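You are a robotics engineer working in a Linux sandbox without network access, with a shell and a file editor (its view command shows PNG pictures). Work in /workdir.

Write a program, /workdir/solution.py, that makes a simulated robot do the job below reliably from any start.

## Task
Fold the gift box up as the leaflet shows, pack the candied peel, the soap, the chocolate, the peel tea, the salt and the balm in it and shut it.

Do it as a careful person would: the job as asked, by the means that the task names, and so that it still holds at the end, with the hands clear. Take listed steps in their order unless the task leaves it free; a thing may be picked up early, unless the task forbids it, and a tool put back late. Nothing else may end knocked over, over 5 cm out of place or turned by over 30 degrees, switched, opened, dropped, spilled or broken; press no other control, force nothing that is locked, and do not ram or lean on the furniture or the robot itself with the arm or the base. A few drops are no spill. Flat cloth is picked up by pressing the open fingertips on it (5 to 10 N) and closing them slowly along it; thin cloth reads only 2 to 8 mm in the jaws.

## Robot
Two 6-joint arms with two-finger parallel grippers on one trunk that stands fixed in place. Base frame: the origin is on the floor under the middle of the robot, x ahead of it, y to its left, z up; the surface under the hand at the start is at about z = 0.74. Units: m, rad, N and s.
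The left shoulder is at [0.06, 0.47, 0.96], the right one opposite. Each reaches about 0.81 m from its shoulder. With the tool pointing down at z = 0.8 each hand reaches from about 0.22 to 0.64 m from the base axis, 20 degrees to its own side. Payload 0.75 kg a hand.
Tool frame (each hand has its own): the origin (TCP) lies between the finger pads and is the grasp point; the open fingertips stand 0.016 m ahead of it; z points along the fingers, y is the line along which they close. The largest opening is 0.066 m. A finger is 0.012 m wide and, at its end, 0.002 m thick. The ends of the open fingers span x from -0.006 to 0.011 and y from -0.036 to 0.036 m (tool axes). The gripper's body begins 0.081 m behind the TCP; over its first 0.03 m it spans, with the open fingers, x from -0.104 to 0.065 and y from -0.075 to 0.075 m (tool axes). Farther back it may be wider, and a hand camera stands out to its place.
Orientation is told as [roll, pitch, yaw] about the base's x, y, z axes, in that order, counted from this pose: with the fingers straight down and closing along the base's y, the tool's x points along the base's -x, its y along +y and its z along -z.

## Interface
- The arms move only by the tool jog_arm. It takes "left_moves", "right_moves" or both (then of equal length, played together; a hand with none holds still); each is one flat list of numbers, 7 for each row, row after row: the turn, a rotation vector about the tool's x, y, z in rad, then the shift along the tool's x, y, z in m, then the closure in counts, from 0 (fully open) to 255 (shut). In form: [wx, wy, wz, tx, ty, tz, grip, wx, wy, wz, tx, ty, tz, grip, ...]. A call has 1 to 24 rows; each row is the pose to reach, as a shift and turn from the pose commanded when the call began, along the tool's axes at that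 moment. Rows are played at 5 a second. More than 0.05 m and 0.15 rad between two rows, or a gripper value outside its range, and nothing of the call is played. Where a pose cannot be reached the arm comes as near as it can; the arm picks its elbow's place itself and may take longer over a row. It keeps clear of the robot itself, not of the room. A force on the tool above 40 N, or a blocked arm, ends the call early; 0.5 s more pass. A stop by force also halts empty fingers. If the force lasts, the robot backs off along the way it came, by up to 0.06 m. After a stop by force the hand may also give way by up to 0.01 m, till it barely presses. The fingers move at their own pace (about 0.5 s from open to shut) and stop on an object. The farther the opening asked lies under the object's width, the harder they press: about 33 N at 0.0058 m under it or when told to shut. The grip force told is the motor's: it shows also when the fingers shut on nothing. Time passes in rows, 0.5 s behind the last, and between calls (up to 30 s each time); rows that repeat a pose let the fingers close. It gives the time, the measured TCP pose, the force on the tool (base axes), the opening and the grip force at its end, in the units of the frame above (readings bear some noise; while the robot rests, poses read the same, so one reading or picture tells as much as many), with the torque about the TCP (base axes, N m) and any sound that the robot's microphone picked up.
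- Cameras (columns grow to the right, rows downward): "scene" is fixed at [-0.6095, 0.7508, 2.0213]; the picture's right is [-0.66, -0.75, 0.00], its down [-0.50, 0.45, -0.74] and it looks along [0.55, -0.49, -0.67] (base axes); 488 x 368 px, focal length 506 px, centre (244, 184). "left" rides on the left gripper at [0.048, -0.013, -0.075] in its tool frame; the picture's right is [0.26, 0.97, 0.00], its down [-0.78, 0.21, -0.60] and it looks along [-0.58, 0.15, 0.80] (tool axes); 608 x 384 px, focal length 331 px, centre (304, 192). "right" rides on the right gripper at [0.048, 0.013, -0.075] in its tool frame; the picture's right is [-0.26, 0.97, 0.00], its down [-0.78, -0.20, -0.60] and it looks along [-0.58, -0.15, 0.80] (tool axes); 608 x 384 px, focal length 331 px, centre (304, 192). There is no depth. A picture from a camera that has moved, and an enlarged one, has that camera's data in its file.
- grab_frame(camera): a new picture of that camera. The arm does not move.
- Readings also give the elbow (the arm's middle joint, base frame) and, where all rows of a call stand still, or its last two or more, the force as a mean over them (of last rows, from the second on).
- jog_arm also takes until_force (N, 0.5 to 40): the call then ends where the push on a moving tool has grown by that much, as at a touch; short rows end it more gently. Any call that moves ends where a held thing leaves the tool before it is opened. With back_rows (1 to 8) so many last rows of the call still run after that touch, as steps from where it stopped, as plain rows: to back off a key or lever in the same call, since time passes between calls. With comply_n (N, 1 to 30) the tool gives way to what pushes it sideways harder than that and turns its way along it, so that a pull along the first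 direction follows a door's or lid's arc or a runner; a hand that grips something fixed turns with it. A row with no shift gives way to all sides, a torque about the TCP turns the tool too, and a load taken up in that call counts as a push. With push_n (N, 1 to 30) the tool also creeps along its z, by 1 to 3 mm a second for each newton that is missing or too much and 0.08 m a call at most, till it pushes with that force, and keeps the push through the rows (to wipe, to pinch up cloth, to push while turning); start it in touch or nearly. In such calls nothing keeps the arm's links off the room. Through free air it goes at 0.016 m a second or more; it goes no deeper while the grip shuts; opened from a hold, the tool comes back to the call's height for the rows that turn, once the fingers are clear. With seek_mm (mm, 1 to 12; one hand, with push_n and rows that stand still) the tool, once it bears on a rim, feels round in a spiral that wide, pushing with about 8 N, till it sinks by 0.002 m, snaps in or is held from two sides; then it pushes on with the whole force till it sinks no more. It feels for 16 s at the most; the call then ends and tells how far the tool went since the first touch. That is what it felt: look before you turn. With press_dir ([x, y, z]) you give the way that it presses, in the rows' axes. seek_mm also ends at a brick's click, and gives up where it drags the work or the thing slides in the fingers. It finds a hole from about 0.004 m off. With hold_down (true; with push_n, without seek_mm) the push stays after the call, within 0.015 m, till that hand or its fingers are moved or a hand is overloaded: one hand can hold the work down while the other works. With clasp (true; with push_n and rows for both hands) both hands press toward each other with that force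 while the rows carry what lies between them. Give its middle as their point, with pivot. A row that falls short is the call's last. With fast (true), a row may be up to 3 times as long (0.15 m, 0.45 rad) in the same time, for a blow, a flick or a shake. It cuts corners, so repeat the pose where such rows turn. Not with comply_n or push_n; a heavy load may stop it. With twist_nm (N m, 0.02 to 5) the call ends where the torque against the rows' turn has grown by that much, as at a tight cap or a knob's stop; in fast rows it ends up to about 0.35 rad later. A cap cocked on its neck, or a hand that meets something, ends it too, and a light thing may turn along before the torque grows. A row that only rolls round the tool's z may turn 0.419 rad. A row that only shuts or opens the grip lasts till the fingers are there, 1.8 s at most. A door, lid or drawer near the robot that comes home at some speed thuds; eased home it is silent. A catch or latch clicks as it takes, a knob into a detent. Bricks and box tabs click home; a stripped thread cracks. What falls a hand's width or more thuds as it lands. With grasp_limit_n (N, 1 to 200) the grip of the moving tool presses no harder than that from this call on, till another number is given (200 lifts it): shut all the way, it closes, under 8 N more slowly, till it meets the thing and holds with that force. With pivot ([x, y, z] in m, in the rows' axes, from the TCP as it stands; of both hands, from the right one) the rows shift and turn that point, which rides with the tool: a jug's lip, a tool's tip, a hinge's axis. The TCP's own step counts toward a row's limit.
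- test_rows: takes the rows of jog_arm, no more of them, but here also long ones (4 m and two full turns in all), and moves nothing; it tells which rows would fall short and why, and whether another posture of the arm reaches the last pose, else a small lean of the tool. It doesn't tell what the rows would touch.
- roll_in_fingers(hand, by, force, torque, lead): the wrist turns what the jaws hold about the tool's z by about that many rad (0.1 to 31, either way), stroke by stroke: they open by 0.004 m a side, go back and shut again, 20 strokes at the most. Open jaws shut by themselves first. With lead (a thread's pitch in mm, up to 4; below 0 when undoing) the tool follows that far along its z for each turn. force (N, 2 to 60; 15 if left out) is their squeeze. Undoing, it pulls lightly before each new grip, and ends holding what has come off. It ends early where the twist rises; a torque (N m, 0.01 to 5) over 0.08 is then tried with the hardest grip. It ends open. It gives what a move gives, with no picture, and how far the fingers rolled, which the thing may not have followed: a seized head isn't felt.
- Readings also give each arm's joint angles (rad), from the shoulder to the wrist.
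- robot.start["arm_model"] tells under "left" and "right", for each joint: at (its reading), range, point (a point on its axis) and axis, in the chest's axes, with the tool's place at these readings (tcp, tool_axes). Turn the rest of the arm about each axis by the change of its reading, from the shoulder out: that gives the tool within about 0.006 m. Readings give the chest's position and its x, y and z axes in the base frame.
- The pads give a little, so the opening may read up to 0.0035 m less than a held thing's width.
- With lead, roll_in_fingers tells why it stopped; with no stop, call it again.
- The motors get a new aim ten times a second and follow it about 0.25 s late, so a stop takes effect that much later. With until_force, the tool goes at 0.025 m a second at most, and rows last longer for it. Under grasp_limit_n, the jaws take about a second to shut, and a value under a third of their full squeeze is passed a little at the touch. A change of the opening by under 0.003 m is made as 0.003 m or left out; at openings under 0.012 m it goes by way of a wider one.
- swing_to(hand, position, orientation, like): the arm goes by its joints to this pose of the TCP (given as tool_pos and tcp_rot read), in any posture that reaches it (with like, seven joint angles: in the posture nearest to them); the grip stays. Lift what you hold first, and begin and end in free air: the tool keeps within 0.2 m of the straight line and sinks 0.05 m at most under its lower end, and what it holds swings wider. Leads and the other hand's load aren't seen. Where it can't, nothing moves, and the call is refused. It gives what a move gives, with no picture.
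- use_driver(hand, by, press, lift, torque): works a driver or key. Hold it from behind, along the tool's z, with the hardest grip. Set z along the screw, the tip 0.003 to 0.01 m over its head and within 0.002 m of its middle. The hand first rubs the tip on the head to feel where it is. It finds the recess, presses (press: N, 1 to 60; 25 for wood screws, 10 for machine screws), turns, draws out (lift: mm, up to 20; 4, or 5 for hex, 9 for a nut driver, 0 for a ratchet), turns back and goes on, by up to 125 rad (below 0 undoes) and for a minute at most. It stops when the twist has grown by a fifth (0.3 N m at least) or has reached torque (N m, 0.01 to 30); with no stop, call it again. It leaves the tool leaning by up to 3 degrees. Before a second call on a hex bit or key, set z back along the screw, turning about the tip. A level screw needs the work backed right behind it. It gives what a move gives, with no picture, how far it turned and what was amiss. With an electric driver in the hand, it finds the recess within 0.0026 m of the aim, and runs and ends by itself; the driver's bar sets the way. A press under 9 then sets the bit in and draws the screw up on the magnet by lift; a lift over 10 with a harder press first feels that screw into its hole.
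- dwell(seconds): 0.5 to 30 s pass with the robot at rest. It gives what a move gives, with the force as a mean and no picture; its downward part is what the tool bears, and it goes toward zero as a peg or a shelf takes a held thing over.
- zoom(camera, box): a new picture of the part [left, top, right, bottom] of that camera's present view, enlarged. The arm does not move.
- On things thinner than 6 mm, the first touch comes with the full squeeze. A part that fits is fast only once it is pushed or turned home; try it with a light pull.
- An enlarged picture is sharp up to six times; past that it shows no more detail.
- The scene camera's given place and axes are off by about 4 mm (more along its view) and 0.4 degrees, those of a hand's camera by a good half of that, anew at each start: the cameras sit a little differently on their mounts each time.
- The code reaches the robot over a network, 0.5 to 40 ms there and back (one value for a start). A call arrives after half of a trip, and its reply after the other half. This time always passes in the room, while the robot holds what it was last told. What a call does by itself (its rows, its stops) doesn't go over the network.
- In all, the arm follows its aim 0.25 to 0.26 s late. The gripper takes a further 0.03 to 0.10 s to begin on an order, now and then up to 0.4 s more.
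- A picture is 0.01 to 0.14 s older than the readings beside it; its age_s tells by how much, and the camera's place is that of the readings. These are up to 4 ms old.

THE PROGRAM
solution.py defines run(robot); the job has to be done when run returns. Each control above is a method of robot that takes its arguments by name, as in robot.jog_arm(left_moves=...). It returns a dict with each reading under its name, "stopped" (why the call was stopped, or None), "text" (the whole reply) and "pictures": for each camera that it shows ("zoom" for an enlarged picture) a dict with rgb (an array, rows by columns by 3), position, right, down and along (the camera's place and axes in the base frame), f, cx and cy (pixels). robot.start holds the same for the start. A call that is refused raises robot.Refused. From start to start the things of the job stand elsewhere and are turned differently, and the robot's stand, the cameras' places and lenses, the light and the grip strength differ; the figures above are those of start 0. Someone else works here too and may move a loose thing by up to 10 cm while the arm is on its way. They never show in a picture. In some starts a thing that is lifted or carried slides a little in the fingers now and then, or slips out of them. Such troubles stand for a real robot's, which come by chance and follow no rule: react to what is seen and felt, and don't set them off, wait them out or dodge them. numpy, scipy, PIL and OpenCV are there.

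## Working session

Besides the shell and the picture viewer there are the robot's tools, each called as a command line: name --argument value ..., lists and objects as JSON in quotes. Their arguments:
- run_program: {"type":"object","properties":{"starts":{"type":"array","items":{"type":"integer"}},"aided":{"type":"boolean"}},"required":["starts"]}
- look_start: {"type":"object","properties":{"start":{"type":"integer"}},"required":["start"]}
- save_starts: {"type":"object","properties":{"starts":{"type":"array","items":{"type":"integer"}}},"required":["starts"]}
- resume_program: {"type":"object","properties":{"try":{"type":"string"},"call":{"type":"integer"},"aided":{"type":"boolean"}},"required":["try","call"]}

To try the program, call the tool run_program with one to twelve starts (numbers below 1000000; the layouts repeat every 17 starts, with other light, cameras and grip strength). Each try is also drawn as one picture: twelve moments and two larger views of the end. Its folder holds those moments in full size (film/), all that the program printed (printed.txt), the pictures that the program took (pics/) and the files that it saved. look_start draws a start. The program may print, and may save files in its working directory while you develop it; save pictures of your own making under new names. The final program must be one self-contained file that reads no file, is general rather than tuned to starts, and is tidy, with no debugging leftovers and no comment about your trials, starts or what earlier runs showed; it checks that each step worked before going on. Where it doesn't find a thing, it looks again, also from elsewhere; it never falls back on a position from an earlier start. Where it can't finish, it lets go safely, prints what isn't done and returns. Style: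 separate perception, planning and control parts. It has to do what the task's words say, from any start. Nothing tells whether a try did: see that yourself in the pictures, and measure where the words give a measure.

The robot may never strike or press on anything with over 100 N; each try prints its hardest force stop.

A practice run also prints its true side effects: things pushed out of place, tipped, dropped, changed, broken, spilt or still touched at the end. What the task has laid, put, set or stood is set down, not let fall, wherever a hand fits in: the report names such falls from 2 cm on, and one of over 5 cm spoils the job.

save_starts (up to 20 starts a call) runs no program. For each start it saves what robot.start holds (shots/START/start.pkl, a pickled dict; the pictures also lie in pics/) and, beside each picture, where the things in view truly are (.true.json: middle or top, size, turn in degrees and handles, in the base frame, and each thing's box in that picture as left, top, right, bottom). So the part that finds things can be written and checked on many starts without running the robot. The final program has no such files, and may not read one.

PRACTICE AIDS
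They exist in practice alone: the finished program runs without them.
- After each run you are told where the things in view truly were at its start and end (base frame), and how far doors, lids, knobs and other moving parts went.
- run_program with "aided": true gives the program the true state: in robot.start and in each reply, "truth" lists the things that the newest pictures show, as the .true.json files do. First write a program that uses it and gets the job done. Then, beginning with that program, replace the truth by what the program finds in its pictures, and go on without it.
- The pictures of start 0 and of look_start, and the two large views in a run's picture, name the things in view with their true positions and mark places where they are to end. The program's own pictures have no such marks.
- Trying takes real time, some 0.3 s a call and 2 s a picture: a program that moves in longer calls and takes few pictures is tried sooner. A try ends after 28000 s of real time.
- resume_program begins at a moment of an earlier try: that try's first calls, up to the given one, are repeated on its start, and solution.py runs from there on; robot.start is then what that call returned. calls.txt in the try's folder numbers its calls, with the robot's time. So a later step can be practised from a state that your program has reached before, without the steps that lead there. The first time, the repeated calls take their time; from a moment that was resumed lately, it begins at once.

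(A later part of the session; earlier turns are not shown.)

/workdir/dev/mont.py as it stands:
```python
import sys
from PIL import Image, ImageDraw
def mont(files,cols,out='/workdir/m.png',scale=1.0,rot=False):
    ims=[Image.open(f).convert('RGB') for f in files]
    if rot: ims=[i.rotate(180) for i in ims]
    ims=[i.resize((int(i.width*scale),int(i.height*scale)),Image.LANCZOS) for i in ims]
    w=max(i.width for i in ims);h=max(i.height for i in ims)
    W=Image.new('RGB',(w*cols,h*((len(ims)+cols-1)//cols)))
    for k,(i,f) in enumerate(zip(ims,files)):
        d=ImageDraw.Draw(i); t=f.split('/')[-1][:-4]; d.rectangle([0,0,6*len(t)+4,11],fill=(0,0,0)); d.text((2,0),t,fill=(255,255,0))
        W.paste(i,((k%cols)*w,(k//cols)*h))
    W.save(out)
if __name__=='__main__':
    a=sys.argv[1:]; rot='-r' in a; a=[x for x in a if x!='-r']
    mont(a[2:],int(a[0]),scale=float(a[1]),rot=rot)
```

```bash
cd /workdir && cp solution.py dev/final_v11.py && rm -rf src_v11 && cp -r src src_v11 && ls runs/127_start7026/pics | sort -V | tail -40 | tr '\n' ' '; python3 dev/mont.py 2 1 $(ls runs/127_start7026/pics/*.png | sort -V | grep -E '/(120[0-9]|121[0-9]|122[0-9])_' | head -4); cat dev/rp.py
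```

```text
1143_right.json 1143_right.png 1147_right.json 1147_right.png 1164_right.json 1164_right.png 1167_right.json 1167_right.png 1170_right.json 1170_right.png 1173_right.json 1173_right.png 1176_right.json 1176_right.png 1181_right.json 1181_right.png 1188_right.json 1188_right.png 1200_right.json 1200_right.png 1203_right.json 1203_right.png 1208_right.json 1208_right.png 1212_right.json 1212_right.png 1217_right.json 1217_right.png 1222_right.json 1222_right.png 1234_right.json 1234_right.png 1237_right.json 1237_right.png 1242_right.json 1242_right.png 1245_right.json 1245_right.png 1264_right.json 1264_right.png """offline replay helpers for runs of the built file"""
from dv import *
import glob
def pics(run): return sorted(glob.glob(f'/workdir/runs/{run}/pics/*.png'),key=lambda f:int(os.path.basename(f).split('_')[0]))
def setup(run):
    st=pickle.load(open('/workdir/shots/0/start.pkl','rb')); arms={h:Arm(h,st) for h in HANDS}
    fs=[x for x in pics(run) if not os.path.basename(x).startswith('000')]
    views=[]
    for h in HANDS:
        a=arms[h]; vs=[View(load_pic(x),h,a.told_mount,OPEN,a.errors) for x in fs[:14] if h in os.path.basename(x)]
        a.cast=colour_cast(vs); [v.balance(a.cast) for v in vs]; views+=vs
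    err,box=calibrate_on_blank(views)
    def view(f):
        h='left' if 'left' in os.path.basename(f) else 'right'
        return View(load_pic(f),h,arms[h].told_mount,OPEN,err[h],arms[h].cast)
    return view,fs[14:],err,box
_ST=None
def cached(run):
    global _ST
    _ST=_ST or pickle.load(open('/workdir/shots/0/start.pkl','rb')); c=pickle.load(open(f'/workdir/dev/cache/{run}.pkl','rb'))
    arms={h:Arm(h,_ST) for h in HANDS}; err={h:ArmErrors(h,c['e'][h]) for h in HANDS}
    def view(f,gain=1.0):
        h='left' if 'left' in os.path.basename(f) else 'right'; p=load_pic(f)
        if gain!=1: p['rgb']=np.uint8(np.clip(p['rgb']*gain,0,255))
        return View(p,h,arms[h].told_mount,OPEN,err[h],c['cast'][h])
    return view,[x for x in pics(run) if not os.path.basename(x).startswith('000')][14:],c
def all_cached(): return sorted(os.path.basename(f)[:-4] for f in glob.glob('/workdir/dev/cache/*.pkl'))
```

View /workdir/m.png

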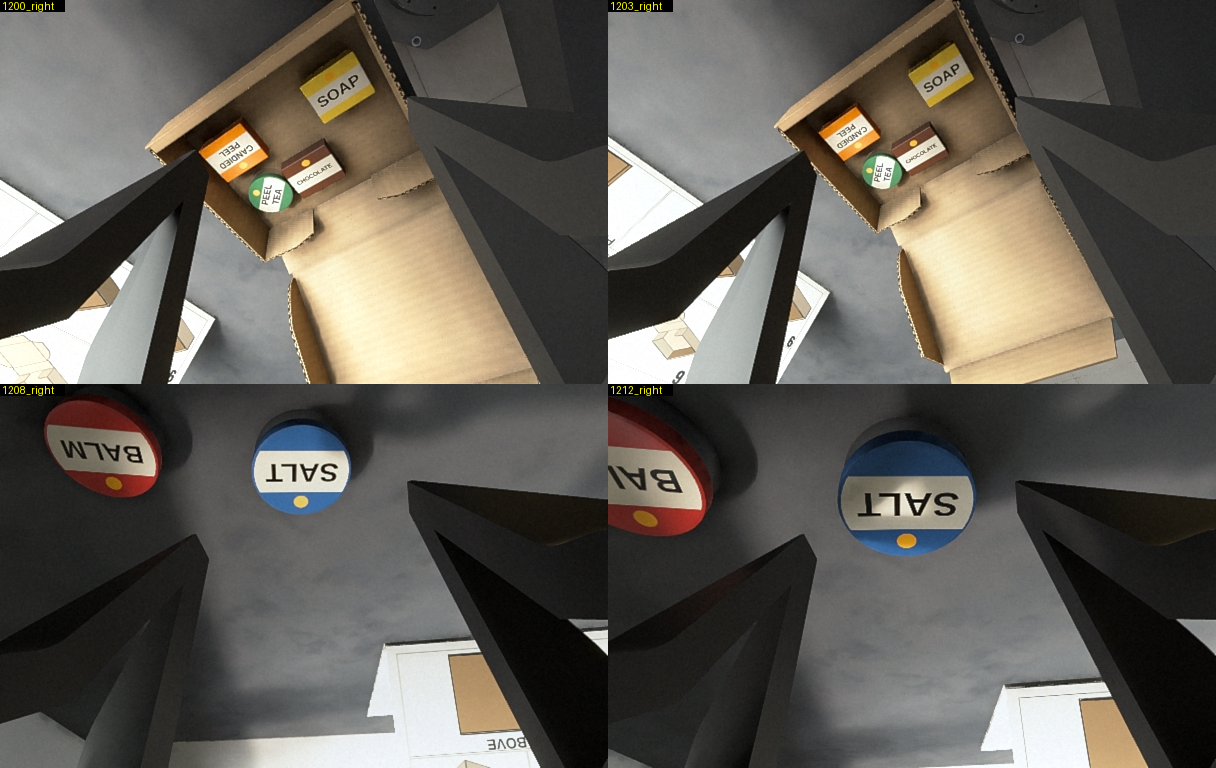

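run_program --starts '[7026,7029,7030,7031,7032,7033,7034,7035,7036,7037,7038,7039]' --aided false

```text
start 7026: the program ran to its end; ended at 1729 s after 1102 calls; force stops 0; side effects: none; picture: runs/128_start7026/film.png
truly, at the start (base frame, m): gift box middle [0.437, 0.055, 0.741], turned -17.0 degrees; candied peel middle [0.417, -0.326, 0.749], turned -83.0 degrees; gift box inside top [0.437, 0.056, 0.743], turned -17.0 degrees; soap middle [0.416, -0.241, 0.749], turned -87.0 degrees; chocolate middle [0.527, -0.213, 0.748], turned -124.0 degrees; salt middle [0.482, -0.343, 0.749], turned -89.0 degrees; balm middle [0.474, -0.428, 0.748], turned -95.0 degrees; gift box left front ear middle [0.286, -0.011, 0.741], turned to -0.0 degrees (shut 90.0, open 0.0); gift box left side middle [0.318, 0.092, 0.741], turned to 0.0 degrees (shut 90.0, open 0.0); gift box front wall middle [0.404, -0.049, 0.741], turned to -0.0 degrees (shut 90.0, open 0.0); gift box wall top middle [0.395, -0.079, 0.741], turned to -0.0 degrees (shut 90.0, open 0.0); gift box inner wall middle [0.386, -0.108, 0.741], turned to -0.0 degrees (shut 90.0, open 0.0); gift box left back ear middle [0.351, 0.195, 0.741], turned to 0.0 degrees (shut 90.0, open 0.0); gift box right front ear middle [0.523, -0.085, 0.741], turned to -0.0 degrees (shut 90.0, open 0.0); gift box back wall middle [0.469, 0.159, 0.741], turned to -0.0 degrees (shut 90.0, open 0.0); gift box right side middle [0.555, 0.018, 0.741], turned to 0.0 degrees (shut 90.0, open 0.0)
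truly, at the end (base frame, m): gift box middle [0.359, -0.022, 0.741], turned 0.0 degrees; candied peel middle [0.416, -0.049, 0.752], turned -179.0 degrees; gift box inside top [0.359, -0.02, 0.743], turned 0.0 degrees; soap middle [0.306, -0.049, 0.752], turned -178.0 degrees; chocolate middle [0.362, 0.011, 0.751], turned -177.0 degrees; peel tea middle [0.418, 0.009, 0.752], turned -80.0 degrees; salt middle [0.302, 0.007, 0.752], turned -119.0 degrees; gift box wall top middle [0.358, -0.1, 0.797], turned to 88.5 degrees (shut 90.0, open 0.0); gift box front wall middle [0.358, -0.103, 0.769], turned to 89.5 degrees (shut 90.0, open 0.0); gift box inner wall middle [0.358, -0.096, 0.77], turned to 90.7 degrees (shut 90.0, open 0.0); gift box back wall middle [0.359, 0.061, 0.769], turned to 87.8 degrees (shut 90.0, open 0.0); gift box left back ear middle [0.292, 0.057, 0.769], turned to 89.6 degrees (shut 90.0, open 0.0); gift box lid middle [0.359, -0.014, 0.794], turned to 94.2 degrees (shut 90.0, open 0.0); gift box right back ear middle [0.426, 0.057, 0.769], turned to 89.6 degrees (shut 90.0, open 0.0); gift box left side middle [0.262, -0.021, 0.769], turned to 89.6 degrees (shut 90.0, open 0.0); gift box right side middle [0.456, -0.022, 0.769], turned to 89.6 degrees (shut 90.0, open 0.0)
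truly, parts that move: gift box left front ear turns from 90 (shut) to 0 (open) degrees: -0 at the start, -27.8 to 154.7 on the way, 89.6 at the end; gift box left side turns from 90 (shut) to 0 (open) degrees: 0 at the start, 0 to 147.8 on the way, 89.6 at the end; gift box front wall turns from 90 (shut) to 0 (open) degrees: -0 at the start, -4 to 90.5 on the way, 89.5 at the end; gift box wall top turns from 90 (shut) to 0 (open) degrees: -0 at the start, -0.2 to 90 on the way, 88.5 at the end; gift box inner wall turns from 90 (shut) to 0 (open) degrees: -0 at the start, -0 to 132.3 on the way, 90.7 at the end; gift box left back ear turns from 90 (shut) to 0 (open) degrees: 0 at the start, -27.8 to 155.3 on the way, 89.6 at the end; gift box right front ear turns from 90 (shut) to 0 (open) degrees: -0 at the start, -38.3 to 150.4 on the way, 89.6 at the end; gift box back wall turns from 90 (shut) to 0 (open) degrees: -0 at the start, -1.2 to 90.5 on the way, 87.8 at the end
The box is folded, packed and shut.

start 7029: the program ran to its end; ended at 1675 s after 1062 calls; force stops 0; side effects: none; picture: runs/128_start7029/film.png
truly, at the start (base frame, m): gift box middle [0.42, 0.064, 0.741], turned 25.0 degrees; candied peel middle [0.322, -0.166, 0.749], turned -49.0 degrees; gift box inside top [0.419, 0.066, 0.743], turned 25.0 degrees; soap middle [0.422, -0.227, 0.749], turned -117.0 degrees; chocolate middle [0.535, -0.246, 0.748], turned -99.0 degrees; peel tea middle [0.304, -0.289, 0.749], turned -80.0 degrees; salt middle [0.431, -0.378, 0.749], turned -131.0 degrees; balm middle [0.665, -0.231, 0.748], turned -74.0 degrees; gift box left side middle [0.307, 0.013, 0.741], turned to 0.0 degrees (shut 90.0, open 0.0); gift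 box left front ear middle [0.352, -0.085, 0.741], turned to -0.0 degrees (shut 90.0, open 0.0); gift box front wall middle [0.465, -0.035, 0.741], turned to -0.0 degrees (shut 90.0, open 0.0); gift box left back ear middle [0.262, 0.11, 0.741], turned to 0.0 degrees (shut 90.0, open 0.0); gift box wall top middle [0.478, -0.063, 0.741], turned to -0.0 degrees (shut 90.0, open 0.0); gift box back wall middle [0.374, 0.164, 0.741], turned to -0.0 degrees (shut 90.0, open 0.0); gift box inner wall middle [0.491, -0.09, 0.741], turned to -0.0 degrees (shut 90.0, open 0.0); gift box right side middle [0.532, 0.116, 0.741], turned to 0.0 degrees (shut 90.0, open 0.0)
truly, at the end (base frame, m): gift box middle [0.36, -0.018, 0.741], turned -1.0 degrees; candied peel middle [0.415, -0.046, 0.752], turned -179.0 degrees; gift box inside top [0.36, -0.016, 0.743], turned -1.0 degrees; soap middle [0.31, -0.045, 0.752], turned -180.0 degrees; chocolate middle [0.362, 0.012, 0.751], turned -180.0 degrees; peel tea middle [0.417, 0.011, 0.752], turned -58.0 degrees; salt middle [0.303, 0.011, 0.752], turned -146.0 degrees; balm middle [0.36, -0.042, 0.751], turned -59.0 degrees; gift box wall top middle [0.36, -0.097, 0.797], turned to 88.5 degrees (shut 90.0, open 0.0); gift box front wall middle [0.36, -0.1, 0.769], turned to 89.5 degrees (shut 90.0, open 0.0); gift box inner wall middle [0.36, -0.093, 0.77], turned to 90.8 degrees (shut 90.0, open 0.0); gift box back wall middle [0.361, 0.065, 0.769], turned to 87.8 degrees (shut 90.0, open 0.0); gift box left back ear middle [0.294, 0.061, 0.769], turned to 89.6 degrees (shut 90.0, open 0.0); gift box right back ear middle [0.429, 0.06, 0.769], turned to 89.6 degrees (shut 90.0, open 0.0); gift box lid middle [0.36, -0.011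, 0.794], turned to 94.1 degrees (shut 90.0, open 0.0); gift box left side middle [0.264, -0.017, 0.769], turned to 89.6 degrees (shut 90.0, open 0.0)
truly, parts that move: gift box left side turns from 90 (shut) to 0 (open) degrees: 0 at the start, 0 to 148.1 on the way, 89.6 at the end; gift box left front ear turns from 90 (shut) to 0 (open) degrees: -0 at the start, -27.8 to 155.9 on the way, 89.6 at the end; gift box front wall turns from 90 (shut) to 0 (open) degrees: -0 at the start, -3.1 to 90.6 on the way, 89.5 at the end; gift box left back ear turns from 90 (shut) to 0 (open) degrees: 0 at the start, -27.8 to 155.4 on the way, 89.6 at the end; gift box wall top turns from 90 (shut) to 0 (open) degrees: -0 at the start, -0.7 to 90 on the way, 88.5 at the end; gift box back wall turns from 90 (shut) to 0 (open) degrees: -0 at the start, -0.5 to 90.5 on the way, 87.8 at the end; gift box inner wall turns from 90 (shut) to 0 (open) degrees: -0 at the start, -0 to 132.8 on the way, 90.8 at the end; gift box right side turns from 90 (shut) to 0 (open) degrees: 0 at the start, 0 to 151.4 on the way, 89.2 at the end
The box is folded, packed and shut.

start 7030: the program ran to its end; ended at 1842 s after 1185 calls; force stops 0; side effects: none; picture: runs/128_start7030/film.png
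truly, at the start (base frame, m): gift box middle [0.442, 0.071, 0.741], turned 15.0 degrees; candied peel middle [0.345, -0.164, 0.749], turned -108.0 degrees; gift box inside top [0.442, 0.073, 0.743], turned 15.0 degrees; soap middle [0.423, -0.224, 0.749], turned -83.0 degrees; chocolate middle [0.505, -0.253, 0.748], turned -48.0 degrees; peel tea middle [0.316, -0.251, 0.749], turned -110.0 degrees; salt middle [0.44, -0.331, 0.749], turned -97.0 degrees; balm middle [0.534, -0.349, 0.748], turned -82.0 degrees; gift box left side middle [0.322, 0.039, 0.741], turned to 0.0 degrees (shut 90.0, open 0.0); gift box left front ear middle [0.35, -0.065, 0.741], turned to -0.0 degrees (shut 90.0, open 0.0); gift box left back ear middle [0.294, 0.143, 0.741], turned to 0.0 degrees (shut 90.0, open 0.0); gift box front wall middle [0.471, -0.034, 0.741], turned to -0.0 degrees (shut 90.0, open 0.0); gift box wall top middle [0.479, -0.064, 0.741], turned to -0.0 degrees (shut 90.0, open 0.0); gift box back wall middle [0.414, 0.177, 0.741], turned to -0.0 degrees (shut 90.0, open 0.0); gift box inner wall middle [0.486, -0.094, 0.741], turned to -0.0 degrees (shut 90.0, open 0.0); gift box left lid wing middle [0.277, 0.251, 0.741], turned to 0.0 degrees (shut 90.0, open 0.0)
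truly, at the end (base frame, m): gift box middle [0.358, -0.02, 0.741], turned -1.0 degrees; candied peel middle [0.415, -0.049, 0.752], turned -180.0 degrees; gift box inside top [0.358, -0.019, 0.743], turned -1.0 degrees; soap middle [0.304, -0.048, 0.752], turned -180.0 degrees; chocolate middle [0.359, 0.012, 0.751], turned -1.0 degrees; peel tea middle [0.415, 0.009, 0.752], turned -176.0 degrees; salt middle [0.308, 0.009, 0.752], turned -118.0 degrees; balm middle [0.361, -0.044, 0.751], turned -98.0 degrees; gift box wall top middle [0.356, -0.099, 0.797], turned to 88.3 degrees (shut 90.0, open 0.0); gift box front wall middle [0.356, -0.102, 0.769], turned to 89.5 degrees (shut 90.0, open 0.0); gift box inner wall middle [0.356, -0.095, 0.77], turned to 91.0 degrees (shut 90.0, open 0.0); gift box back wall middle [0.36, 0.062, 0.769], turned to 87.8 degrees (shut 90.0, open 0.0); gift box left back ear middle [0.293, 0.06, 0.769], turned to 89.6 degrees (shut 90.0, open 0.0); gift box right back ear middle [0.427, 0.057, 0.769], turned to 89.6 degrees (shut 90.0, open 0.0); gift box lid middle [0.358, -0.013, 0.794], turned to 93.8 degrees (shut 90.0, open 0.0); gift box left side middle [0.261, -0.018, 0.769], turned to 89.5 degrees (shut 90.0, open 0.0)
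truly, parts that move: gift box left side turns from 90 (shut) to 0 (open) degrees: 0 at the start, 0 to 148.2 on the way, 89.5 at the end; gift box left front ear turns from 90 (shut) to 0 (open) degrees: -0 at the start, -27.8 to 155 on the way, 89.6 at the end; gift box left back ear turns from 90 (shut) to 0 (open) degrees: 0 at the start, -28.2 to 155.2 on the way, 89.6 at the end; gift box front wall turns from 90 (shut) to 0 (open) degrees: -0 at the start, -4 to 90.6 on the way, 89.5 at the end; gift box wall top turns from 90 (shut) to 0 (open) degrees: -0 at the start, -0.2 to 89.7 on the way, 88.3 at the end; gift box back wall turns from 90 (shut) to 0 (open) degrees: -0 at the start, -0.6 to 90.5 on the way, 87.8 at the end; gift box inner wall turns from 90 (shut) to 0 (open) degrees: -0 at the start, -0 to 129.3 on the way, 91 at the end; gift box left lid wing turns from 90 (shut) to 0 (open) degrees: 0 at the start, 0 to 158.1 on the way, 92.9 at the end
The box is folded, packed and shut.

start 7031: the program ran to its end; ended at 1672 s after 1048 calls; force stops 0; side effects: none; picture: runs/128_start7031/film.png
truly, at the start (base frame, m): gift box middle [0.428, 0.044, 0.741], turned -16.0 degrees; candied peel middle [0.308, -0.198, 0.749], turned -66.0 degrees; gift box inside top [0.428, 0.045, 0.743], turned -16.0 degrees; soap middle [0.424, -0.257, 0.749], turned -59.0 degrees; chocolate middle [0.573, -0.305, 0.748], turned -68.0 degrees; peel tea middle [0.324, -0.322, 0.749], turned -48.0 degrees; salt middle [0.442, -0.396, 0.749], turned -65.0 degrees; balm middle [0.574, -0.399, 0.748], turned -69.0 degrees; gift box left front ear middle [0.279, -0.026, 0.741], turned to -0.0 degrees (shut 90.0, open 0.0); gift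 box left side middle [0.309, 0.078, 0.741], turned to 0.0 degrees (shut 90.0, open 0.0); gift box front wall middle [0.398, -0.062, 0.741], turned to -0.0 degrees (shut 90.0, open 0.0); gift box wall top middle [0.389, -0.091, 0.741], turned to -0.0 degrees (shut 90.0, open 0.0); gift box inner wall middle [0.381, -0.12, 0.741], turned to -0.0 degrees (shut 90.0, open 0.0); gift box left back ear middle [0.338, 0.181, 0.741], turned to 0.0 degrees (shut 90.0, open 0.0); gift box back wall middle [0.458, 0.149, 0.741], turned to -0.0 degrees (shut 90.0, open 0.0); gift box right front ear middle [0.518, -0.094, 0.741], turned to -0.0 degrees (shut 90.0, open 0.0)
truly, at the end (base frame, m): gift box middle [0.35, -0.022, 0.741], turned -2.0 degrees; candied peel middle [0.405, -0.05, 0.752], turned 179.0 degrees; gift box inside top [0.35, -0.021, 0.743], turned -2.0 degrees; soap middle [0.297, -0.053, 0.752], turned 5.0 degrees; chocolate middle [0.351, 0.011, 0.751], turned -2.0 degrees; peel tea middle [0.412, 0.008, 0.752], turned -49.0 degrees; salt middle [0.3, 0.009, 0.752], turned -77.0 degrees; gift box wall top middle [0.347, -0.101, 0.797], turned to 87.6 degrees (shut 90.0, open 0.0); gift box front wall middle [0.347, -0.104, 0.769], turned to 89.5 degrees (shut 90.0, open 0.0); gift box inner wall middle [0.347, -0.097, 0.77], turned to 91.7 degrees (shut 90.0, open 0.0); gift box back wall middle [0.353, 0.06, 0.769], turned to 87.8 degrees (shut 90.0, open 0.0); gift box left back ear middle [0.286, 0.059, 0.769], turned to 89.5 degrees (shut 90.0, open 0.0); gift box right back ear middle [0.421, 0.053, 0.769], turned to 89.6 degrees (shut 90.0, open 0.0); gift box lid middle [0.35, -0.015, 0.795], turned to 93.6 degrees (shut 90.0, open 0.0); gift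 box left side middle [0.253, -0.018, 0.769], turned to 89.5 degrees (shut 90.0, open 0.0); gift box right side middle [0.447, -0.026, 0.769], turned to 89.5 degrees (shut 90.0, open 0.0)
truly, parts that move: gift box left front ear turns from 90 (shut) to 0 (open) degrees: -0 at the start, -24.9 to 155.5 on the way, 89.6 at the end; gift box left side turns from 90 (shut) to 0 (open) degrees: 0 at the start, 0 to 146.7 on the way, 89.5 at the end; gift box front wall turns from 90 (shut) to 0 (open) degrees: -0 at the start, -2.3 to 90.5 on the way, 89.5 at the end; gift box wall top turns from 90 (shut) to 0 (open) degrees: -0 at the start, -0.2 to 89 on the way, 87.6 at the end; gift box inner wall turns from 90 (shut) to 0 (open) degrees: -0 at the start, -0 to 130.2 on the way, 91.7 at the end; gift box left back ear turns from 90 (shut) to 0 (open) degrees: 0 at the start, -25.2 to 155.4 on the way, 89.5 at the end; gift box back wall turns from 90 (shut) to 0 (open) degrees: -0 at the start, -0.7 to 90.5 on the way, 87.8 at the end; gift box right front ear turns from 90 (shut) to 0 (open) degrees: -0 at the start, -37.4 to 154.5 on the way, 89.6 at the end
The box is folded, packed and shut.

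start 7032: the program ran to its end; ended at 1851 s after 1151 calls; force stops 0; side effects: none; picture: runs/128_start7032/film.png
truly, at the start (base frame, m): gift box middle [0.399, 0.06, 0.741], turned 14.0 degrees; candied peel middle [0.353, -0.23, 0.749], turned -71.0 degrees; gift box inside top [0.398, 0.061, 0.743], turned 14.0 degrees; soap middle [0.479, -0.242, 0.749], turned -123.0 degrees; chocolate middle [0.572, -0.156, 0.748], turned -77.0 degrees; peel tea middle [0.299, -0.372, 0.749], turned -97.0 degrees; salt middle [0.419, -0.365, 0.749], turned -114.0 degrees; balm middle [0.607, -0.331, 0.748], turned -76.0 degrees; gift box left side middle [0.278, 0.029, 0.741], turned to 0.0 degrees (shut 90.0, open 0.0); gift box front wall middle [0.426, -0.046, 0.741], turned to -0.0 degrees (shut 90.0, open 0.0); gift box left front ear middle [0.305, -0.075, 0.741], turned to -0.0 degrees (shut 90.0, open 0.0); gift box wall top middle [0.433, -0.076, 0.741], turned to -0.0 degrees (shut 90.0, open 0.0); gift box inner wall middle [0.441, -0.106, 0.741], turned to -0.0 degrees (shut 90.0, open 0.0); gift box back wall middle [0.372, 0.166, 0.741], turned to -0.0 degrees (shut 90.0, open 0.0); gift box left back ear middle [0.252, 0.133, 0.741], turned to 0.0 degrees (shut 90.0, open 0.0); gift box right side middle [0.519, 0.09, 0.741], turned to 0.0 degrees (shut 90.0, open 0.0)
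truly, at the end (base frame, m): gift box middle [0.356, -0.013, 0.741], turned 0.0 degrees; candied peel middle [0.411, -0.04, 0.752], turned -179.0 degrees; gift box inside top [0.356, -0.012, 0.743], turned 0.0 degrees; soap middle [0.299, -0.042, 0.752], turned -179.0 degrees; chocolate middle [0.357, 0.019, 0.751], turned 0.0 degrees; peel tea middle [0.414, 0.015, 0.752], turned -60.0 degrees; salt middle [0.301, 0.016, 0.752], turned -132.0 degrees; balm middle [0.355, -0.038, 0.751], turned -120.0 degrees; gift box wall top middle [0.355, -0.092, 0.797], turned to 88.5 degrees (shut 90.0, open 0.0); gift box front wall middle [0.355, -0.095, 0.769], turned to 89.5 degrees (shut 90.0, open 0.0); gift box inner wall middle [0.355, -0.088, 0.77], turned to 90.8 degrees (shut 90.0, open 0.0); gift box lid flap middle [0.355, -0.084, 0.769], turned to 85.8 degrees (shut 90.0, open 0.0); gift box back wall middle [0.356, 0.069, 0.769], turned to 87.8 degrees (shut 90.0, open 0.0); gift box left back ear middle [0.289, 0.065, 0.769], turned to 89.6 degrees (shut 90.0, open 0.0); gift box right back ear middle [0.423, 0.065, 0.769], turned to 89.6 degrees (shut 90.0, open 0.0); gift box lid middle [0.356, -0.006, 0.794], turned to 94.0 degrees (shut 90.0, open 0.0)
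truly, parts that move: gift box left side turns from 90 (shut) to 0 (open) degrees: 0 at the start, 0 to 148.2 on the way, 89.5 at the end; gift box front wall turns from 90 (shut) to 0 (open) degrees: -0 at the start, -3.6 to 90.6 on the way, 89.5 at the end; gift box left front ear turns from 90 (shut) to 0 (open) degrees: -0 at the start, -27.9 to 154.2 on the way, 89.6 at the end; gift box wall top turns from 90 (shut) to 0 (open) degrees: -0 at the start, -2.1 to 90 on the way, 88.5 at the end; gift box inner wall turns from 90 (shut) to 0 (open) degrees: -0 at the start, -0 to 130.6 on the way, 90.8 at the end; gift box back wall turns from 90 (shut) to 0 (open) degrees: -0 at the start, -0.8 to 90.5 on the way, 87.8 at the end; gift box left back ear turns from 90 (shut) to 0 (open) degrees: 0 at the start, -28.1 to 155 on the way, 89.6 at the end; gift box right side turns from 90 (shut) to 0 (open) degrees: 0 at the start, 0 to 151.7 on the way, 89.2 at the end
The box is folded, packed and shut.

start 7033: the program ran to its end; ended at 2031 s after 1342 calls; force stops 0; side effects: none; picture: runs/128_start7033/film.png
truly, at the start (base frame, m): gift box middle [0.421, 0.048, 0.741], turned 34.0 degrees; candied peel middle [0.304, -0.248, 0.749], turned -97.0 degrees; gift box inside top [0.42, 0.049, 0.743], turned 34.0 degrees; soap middle [0.474, -0.271, 0.749], turned -92.0 degrees; chocolate middle [0.569, -0.226, 0.748], turned -63.0 degrees; peel tea middle [0.312, -0.329, 0.749], turned -111.0 degrees; salt middle [0.436, -0.361, 0.749], turned -113.0 degrees; balm middle [0.533, -0.36, 0.748], turned -56.0 degrees; gift box left side middle [0.318, -0.021, 0.741], turned to 0.0 degrees (shut 90.0, open 0.0); gift box left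 back ear middle [0.258, 0.068, 0.741], turned to 0.0 degrees (shut 90.0, open 0.0); gift box left front ear middle [0.378, -0.111, 0.741], turned to -0.0 degrees (shut 90.0, open 0.0); gift box back wall middle [0.36, 0.139, 0.741], turned to -0.0 degrees (shut 90.0, open 0.0); gift box left lid wing middle [0.206, 0.165, 0.741], turned to 0.0 degrees (shut 90.0, open 0.0); gift box front wall middle [0.482, -0.043, 0.741], turned to -0.0 degrees (shut 90.0, open 0.0); gift box wall top middle [0.499, -0.068, 0.741], turned to -0.0 degrees (shut 90.0, open 0.0); gift box lid middle [0.302, 0.225, 0.741], turned to -0.0 degrees (shut 90.0, open 0.0)
truly, at the end (base frame, m): gift box middle [0.367, -0.021, 0.741], turned 0.0 degrees; candied peel middle [0.42, -0.048, 0.752], turned -179.0 degrees; gift box inside top [0.367, -0.02, 0.743], turned 0.0 degrees; soap middle [0.312, -0.049, 0.752], turned -180.0 degrees; chocolate middle [0.369, 0.011, 0.751], turned 0.0 degrees; peel tea middle [0.426, 0.009, 0.752], turned -81.0 degrees; salt middle [0.314, 0.009, 0.752], turned -133.0 degrees; balm middle [0.367, -0.046, 0.751], turned -70.0 degrees; gift box wall top middle [0.367, -0.1, 0.797], turned to 88.6 degrees (shut 90.0, open 0.0); gift box front wall middle [0.367, -0.103, 0.769], turned to 89.5 degrees (shut 90.0, open 0.0); gift box inner wall middle [0.367, -0.096, 0.77], turned to 90.7 degrees (shut 90.0, open 0.0); gift box back wall middle [0.368, 0.061, 0.769], turned to 87.8 degrees (shut 90.0, open 0.0); gift box left back ear middle [0.3, 0.058, 0.769], turned to 89.6 degrees (shut 90.0, open 0.0); gift box right back ear middle [0.435, 0.057, 0.769], turned to 89.6 degrees (shut 90.0, open 0.0); gift box lid middle [0.367, -0.014, 0.794], turned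 to 94.0 degrees (shut 90.0, open 0.0); gift box left side middle [0.271, -0.021, 0.769], turned to 89.6 degrees (shut 90.0, open 0.0)
truly, parts that move: gift box left side turns from 90 (shut) to 0 (open) degrees: 0 at the start, 0 to 149.1 on the way, 89.6 at the end; gift box left back ear turns from 90 (shut) to 0 (open) degrees: 0 at the start, -32.2 to 154.9 on the way, 89.6 at the end; gift box left front ear turns from 90 (shut) to 0 (open) degrees: -0 at the start, -31.7 to 154.7 on the way, 89.6 at the end; gift box back wall turns from 90 (shut) to 0 (open) degrees: -0 at the start, -0.9 to 90.5 on the way, 87.8 at the end; gift box left lid wing turns from 90 (shut) to 0 (open) degrees: 0 at the start, 0 to 155.3 on the way, 91.1 at the end; gift box front wall turns from 90 (shut) to 0 (open) degrees: -0 at the start, -4.7 to 90.6 on the way, 89.5 at the end; gift box wall top turns from 90 (shut) to 0 (open) degrees: -0 at the start, -0.2 to 90.1 on the way, 88.6 at the end; gift box lid turns from 90 (shut) to 0 (open) degrees: -0 at the start, -0.1 to 94 on the way, 94 at the end
The box is folded, packed and shut.

start 7034: the program ran to its end; ended at 1833 s after 1163 calls; force stops 0; side effects: none; picture: runs/128_start7034/film.png
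truly, at the start (base frame, m): gift box middle [0.395, 0.057, 0.741], turned -19.0 degrees; candied peel middle [0.309, -0.191, 0.749], turned -110.0 degrees; gift box inside top [0.396, 0.059, 0.743], turned -19.0 degrees; soap middle [0.437, -0.241, 0.749], turned -74.0 degrees; chocolate middle [0.509, -0.238, 0.748], turned -64.0 degrees; peel tea middle [0.384, -0.36, 0.749], turned -59.0 degrees; salt middle [0.473, -0.399, 0.749], turned -68.0 degrees; balm middle [0.543, -0.327, 0.748], turned -88.0 degrees; gift box left front ear middle [0.243, -0.003, 0.741], turned to -0.0 degrees (shut 90.0, open 0.0); gift box left side middle [0.278, 0.098, 0.741], turned to 0.0 degrees (shut 90.0, open 0.0); gift box front wall middle [0.359, -0.046, 0.741], turned to -0.0 degrees (shut 90.0, open 0.0); gift box wall top middle [0.349, -0.075, 0.741], turned to -0.0 degrees (shut 90.0, open 0.0); gift box inner wall middle [0.339, -0.104, 0.741], turned to -0.0 degrees (shut 90.0, open 0.0); gift box right front ear middle [0.477, -0.085, 0.741], turned to -0.0 degrees (shut 90.0, open 0.0); gift box left back ear middle [0.314, 0.2, 0.741], turned to 0.0 degrees (shut 90.0, open 0.0); gift box back wall middle [0.431, 0.16, 0.741], turned to -0.0 degrees (shut 90.0, open 0.0)
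truly, at the end (base frame, m): gift box middle [0.361, -0.021, 0.741], turned -1.0 degrees; candied peel middle [0.415, -0.049, 0.752], turned -179.0 degrees; gift box inside top [0.361, -0.019, 0.743], turned -1.0 degrees; soap middle [0.308, -0.048, 0.752], turned -178.0 degrees; chocolate middle [0.365, 0.013, 0.751], turned 179.0 degrees; peel tea middle [0.42, 0.008, 0.752], turned -108.0 degrees; salt middle [0.308, 0.008, 0.752], turned -77.0 degrees; balm middle [0.366, -0.043, 0.751], turned -106.0 degrees; gift box wall top middle [0.359, -0.099, 0.797], turned to 87.3 degrees (shut 90.0, open 0.0); gift box front wall middle [0.359, -0.103, 0.769], turned to 89.5 degrees (shut 90.0, open 0.0); gift box inner wall middle [0.359, -0.095, 0.77], turned to 91.9 degrees (shut 90.0, open 0.0); gift box back wall middle [0.362, 0.062, 0.769], turned to 87.9 degrees (shut 90.0, open 0.0); gift box left back ear middle [0.295, 0.059, 0.769], turned to 89.7 degrees (shut 90.0, open 0.0); gift box right back ear middle [0.429, 0.056, 0.769], turned to 89.7 degrees (shut 90.0, open 0.0); gift box lid middle [0.361, -0.014, 0.794], turned to 94.0 degrees (shut 90.0, open 0.0); gift box left side middle [0.264, -0.019, 0.769], turned to 89.6 degrees (shut 90.0, open 0.0)
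truly, parts that move: gift box left front ear turns from 90 (shut) to 0 (open) degrees: -0 at the start, -25.1 to 155.1 on the way, 89.6 at the end; gift box left side turns from 90 (shut) to 0 (open) degrees: 0 at the start, 0 to 146.7 on the way, 89.6 at the end; gift box front wall turns from 90 (shut) to 0 (open) degrees: -0 at the start, -3.8 to 90.5 on the way, 89.5 at the end; gift box wall top turns from 90 (shut) to 0 (open) degrees: -0 at the start, -0.2 to 88.8 on the way, 87.3 at the end; gift box inner wall turns from 90 (shut) to 0 (open) degrees: -0 at the start, -0 to 133 on the way, 91.9 at the end; gift box right front ear turns from 90 (shut) to 0 (open) degrees: -0 at the start, -40.6 to 149.5 on the way, 89.6 at the end; gift box left back ear turns from 90 (shut) to 0 (open) degrees: 0 at the start, -25.4 to 155.6 on the way, 89.7 at the end; gift box back wall turns from 90 (shut) to 0 (open) degrees: -0 at the start, -0.9 to 90.5 on the way, 87.9 at the end
The box is folded, packed and shut.

start 7035: the program ran to its end; ended at 1657 s after 1002 calls; force stops 0; side effects: none; picture: runs/128_start7035/film.png
truly, at the start (base frame, m): gift box middle [0.449, 0.036, 0.741], turned 6.0 degrees; candied peel middle [0.337, -0.272, 0.749], turned -93.0 degrees; gift box inside top [0.449, 0.038, 0.743], turned 6.0 degrees; soap middle [0.433, -0.247, 0.749], turned -82.0 degrees; chocolate middle [0.549, -0.245, 0.748], turned -107.0 degrees; peel tea middle [0.297, -0.384, 0.749], turned -77.0 degrees; salt middle [0.418, -0.355, 0.749], turned -74.0 degrees; balm middle [0.594, -0.359, 0.748], turned -74.0 degrees; gift box left side middle [0.325, 0.024, 0.741], turned to 0.0 degrees (shut 90.0, open 0.0); gift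 box left front ear middle [0.336, -0.083, 0.741], turned to -0.0 degrees (shut 90.0, open 0.0); gift box left back ear middle [0.315, 0.131, 0.741], turned to 0.0 degrees (shut 90.0, open 0.0); gift box front wall middle [0.46, -0.072, 0.741], turned to -0.0 degrees (shut 90.0, open 0.0); gift box wall top middle [0.463, -0.103, 0.741], turned to -0.0 degrees (shut 90.0, open 0.0); gift box back wall middle [0.438, 0.145, 0.741], turned to -0.0 degrees (shut 90.0, open 0.0); gift box inner wall middle [0.466, -0.133, 0.741], turned to -0.0 degrees (shut 90.0, open 0.0); gift box left lid wing middle [0.315, 0.241, 0.741], turned to 0.0 degrees (shut 90.0, open 0.0)
truly, at the end (base frame, m): gift box middle [0.352, -0.022, 0.741], turned 1.0 degrees; candied peel middle [0.408, -0.047, 0.752], turned -179.0 degrees; gift box inside top [0.352, -0.02, 0.743], turned 1.0 degrees; soap middle [0.298, -0.05, 0.752], turned -178.0 degrees; chocolate middle [0.352, 0.011, 0.751], turned -178.0 degrees; peel tea middle [0.412, 0.01, 0.752], turned -37.0 degrees; salt middle [0.295, 0.007, 0.752], turned -91.0 degrees; balm middle [0.353, -0.046, 0.751], turned -25.0 degrees; gift box wall top middle [0.354, -0.1, 0.797], turned to 86.9 degrees (shut 90.0, open 0.0); gift box front wall middle [0.354, -0.104, 0.769], turned to 89.5 degrees (shut 90.0, open 0.0); gift box inner wall middle [0.354, -0.097, 0.77], turned to 92.4 degrees (shut 90.0, open 0.0); gift box back wall middle [0.351, 0.061, 0.769], turned to 87.8 degrees (shut 90.0, open 0.0); gift box left back ear middle [0.284, 0.055, 0.769], turned to 89.6 degrees (shut 90.0, open 0.0); gift box right back ear middle [0.419, 0.058, 0.769], turned to 89.6 degrees (shut 90.0, open 0.0); gift box lid middle [0.352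, -0.015, 0.794], turned to 93.7 degrees (shut 90.0, open 0.0); gift box left side middle [0.256, -0.023, 0.769], turned to 89.5 degrees (shut 90.0, open 0.0)
truly, parts that move: gift box left side turns from 90 (shut) to 0 (open) degrees: 0 at the start, 0 to 147.5 on the way, 89.5 at the end; gift box left front ear turns from 90 (shut) to 0 (open) degrees: -0 at the start, -27.3 to 155.6 on the way, 89.6 at the end; gift box left back ear turns from 90 (shut) to 0 (open) degrees: 0 at the start, -27.6 to 154.8 on the way, 89.6 at the end; gift box front wall turns from 90 (shut) to 0 (open) degrees: -0 at the start, -2.3 to 90.5 on the way, 89.5 at the end; gift box wall top turns from 90 (shut) to 0 (open) degrees: -0 at the start, -0.1 to 88.4 on the way, 86.9 at the end; gift box back wall turns from 90 (shut) to 0 (open) degrees: -0 at the start, -0.8 to 90.5 on the way, 87.8 at the end; gift box inner wall turns from 90 (shut) to 0 (open) degrees: -0 at the start, -0 to 133.8 on the way, 92.4 at the end; gift box left lid wing turns from 90 (shut) to 0 (open) degrees: 0 at the start, 0 to 157 on the way, 92.1 at the end
The box is folded, packed and shut.

start 7036: the program ran to its end; ended at 1659 s after 1025 calls; force stops 0; side effects: none; picture: runs/128_start7036/film.png
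truly, at the start (base frame, m): gift box middle [0.409, 0.053, 0.741], turned -34.0 degrees; candied peel middle [0.326, -0.24, 0.749], turned -54.0 degrees; gift box inside top [0.41, 0.054, 0.743], turned -34.0 degrees; soap middle [0.411, -0.225, 0.749], turned -84.0 degrees; peel tea middle [0.384, -0.332, 0.749], turned -71.0 degrees; salt middle [0.457, -0.362, 0.749], turned -79.0 degrees; balm middle [0.539, -0.351, 0.748], turned -91.0 degrees; gift box front wall middle [0.347, -0.038, 0.741], turned to -0.0 degrees (shut 90.0, open 0.0); gift box left side middle [0.306, 0.122, 0.741], turned to 0.0 degrees (shut 90.0, open 0.0); gift box left front ear middle [0.246, 0.033, 0.741], turned to -0.0 degrees (shut 90.0, open 0.0); gift box wall top middle [0.33, -0.063, 0.741], turned to -0.0 degrees (shut 90.0, open 0.0); gift box inner wall middle [0.313, -0.088, 0.741], turned to -0.0 degrees (shut 90.0, open 0.0); gift box back wall middle [0.47, 0.143, 0.741], turned to -0.0 degrees (shut 90.0, open 0.0); gift box left back ear middle [0.366, 0.211, 0.741], turned to 0.0 degrees (shut 90.0, open 0.0); gift box right side middle [0.511, -0.017, 0.741], turned to 0.0 degrees (shut 90.0, open 0.0); gift box right front ear middle [0.451, -0.106, 0.741], turned to -0.0 degrees (shut 90.0, open 0.0)
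truly, at the end (base frame, m): gift box middle [0.358, -0.02, 0.741], turned -1.0 degrees; candied peel middle [0.413, -0.047, 0.752], turned 179.0 degrees; gift box inside top [0.358, -0.019, 0.743], turned -1.0 degrees; soap middle [0.302, -0.048, 0.752], turned 179.0 degrees; chocolate middle [0.364, 0.015, 0.751], turned 179.0 degrees; peel tea middle [0.413, 0.009, 0.752], turned -95.0 degrees; salt middle [0.309, 0.01, 0.752], turned -94.0 degrees; balm middle [0.359, -0.043, 0.751], turned -106.0 degrees; gift box wall top middle [0.356, -0.099, 0.797], turned to 87.4 degrees (shut 90.0, open 0.0); gift box front wall middle [0.356, -0.102, 0.769], turned to 89.5 degrees (shut 90.0, open 0.0); gift box inner wall middle [0.356, -0.095, 0.77], turned to 91.9 degrees (shut 90.0, open 0.0); gift box back wall middle [0.359, 0.062, 0.769], turned to 87.8 degrees (shut 90.0, open 0.0); gift box left back ear middle [0.291, 0.059, 0.769], turned to 89.5 degrees (shut 90.0, open 0.0); gift box right back ear middle [0.426, 0.057, 0.769], turned to 89.5 degrees (shut 90.0, open 0.0); gift box lid middle [0.358, -0.013, 0.795], turned to 93.4 degrees (shut 90.0, open 0.0); gift box left side middle [0.261, -0.019, 0.769], turned to 89.5 degrees (shut 90.0, open 0.0)
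truly, parts that move: gift box front wall turns from 90 (shut) to 0 (open) degrees: -0 at the start, -3.5 to 90.6 on the way, 89.5 at the end; gift box left side turns from 90 (shut) to 0 (open) degrees: 0 at the start, 0 to 146.6 on the way, 89.5 at the end; gift box left front ear turns from 90 (shut) to 0 (open) degrees: -0 at the start, -24.6 to 155.3 on the way, 89.6 at the end; gift box wall top turns from 90 (shut) to 0 (open) degrees: -0 at the start, -0.5 to 88.7 on the way, 87.4 at the end; gift box inner wall turns from 90 (shut) to 0 (open) degrees: -0 at the start, -0 to 130.4 on the way, 91.9 at the end; gift box back wall turns from 90 (shut) to 0 (open) degrees: -0 at the start, -1.3 to 90.5 on the way, 87.8 at the end; gift box left back ear turns from 90 (shut) to 0 (open) degrees: 0 at the start, -24.9 to 154.8 on the way, 89.5 at the end; gift box right side turns from 90 (shut) to 0 (open) degrees: 0 at the start, 0 to 149.1 on the way, 89.5 at the end
The box is folded, packed and shut.

start 7037: the program ran to its end; ended at 1710 s after 1062 calls; force stops 0; side effects: none; picture: runs/128_start7037/film.png
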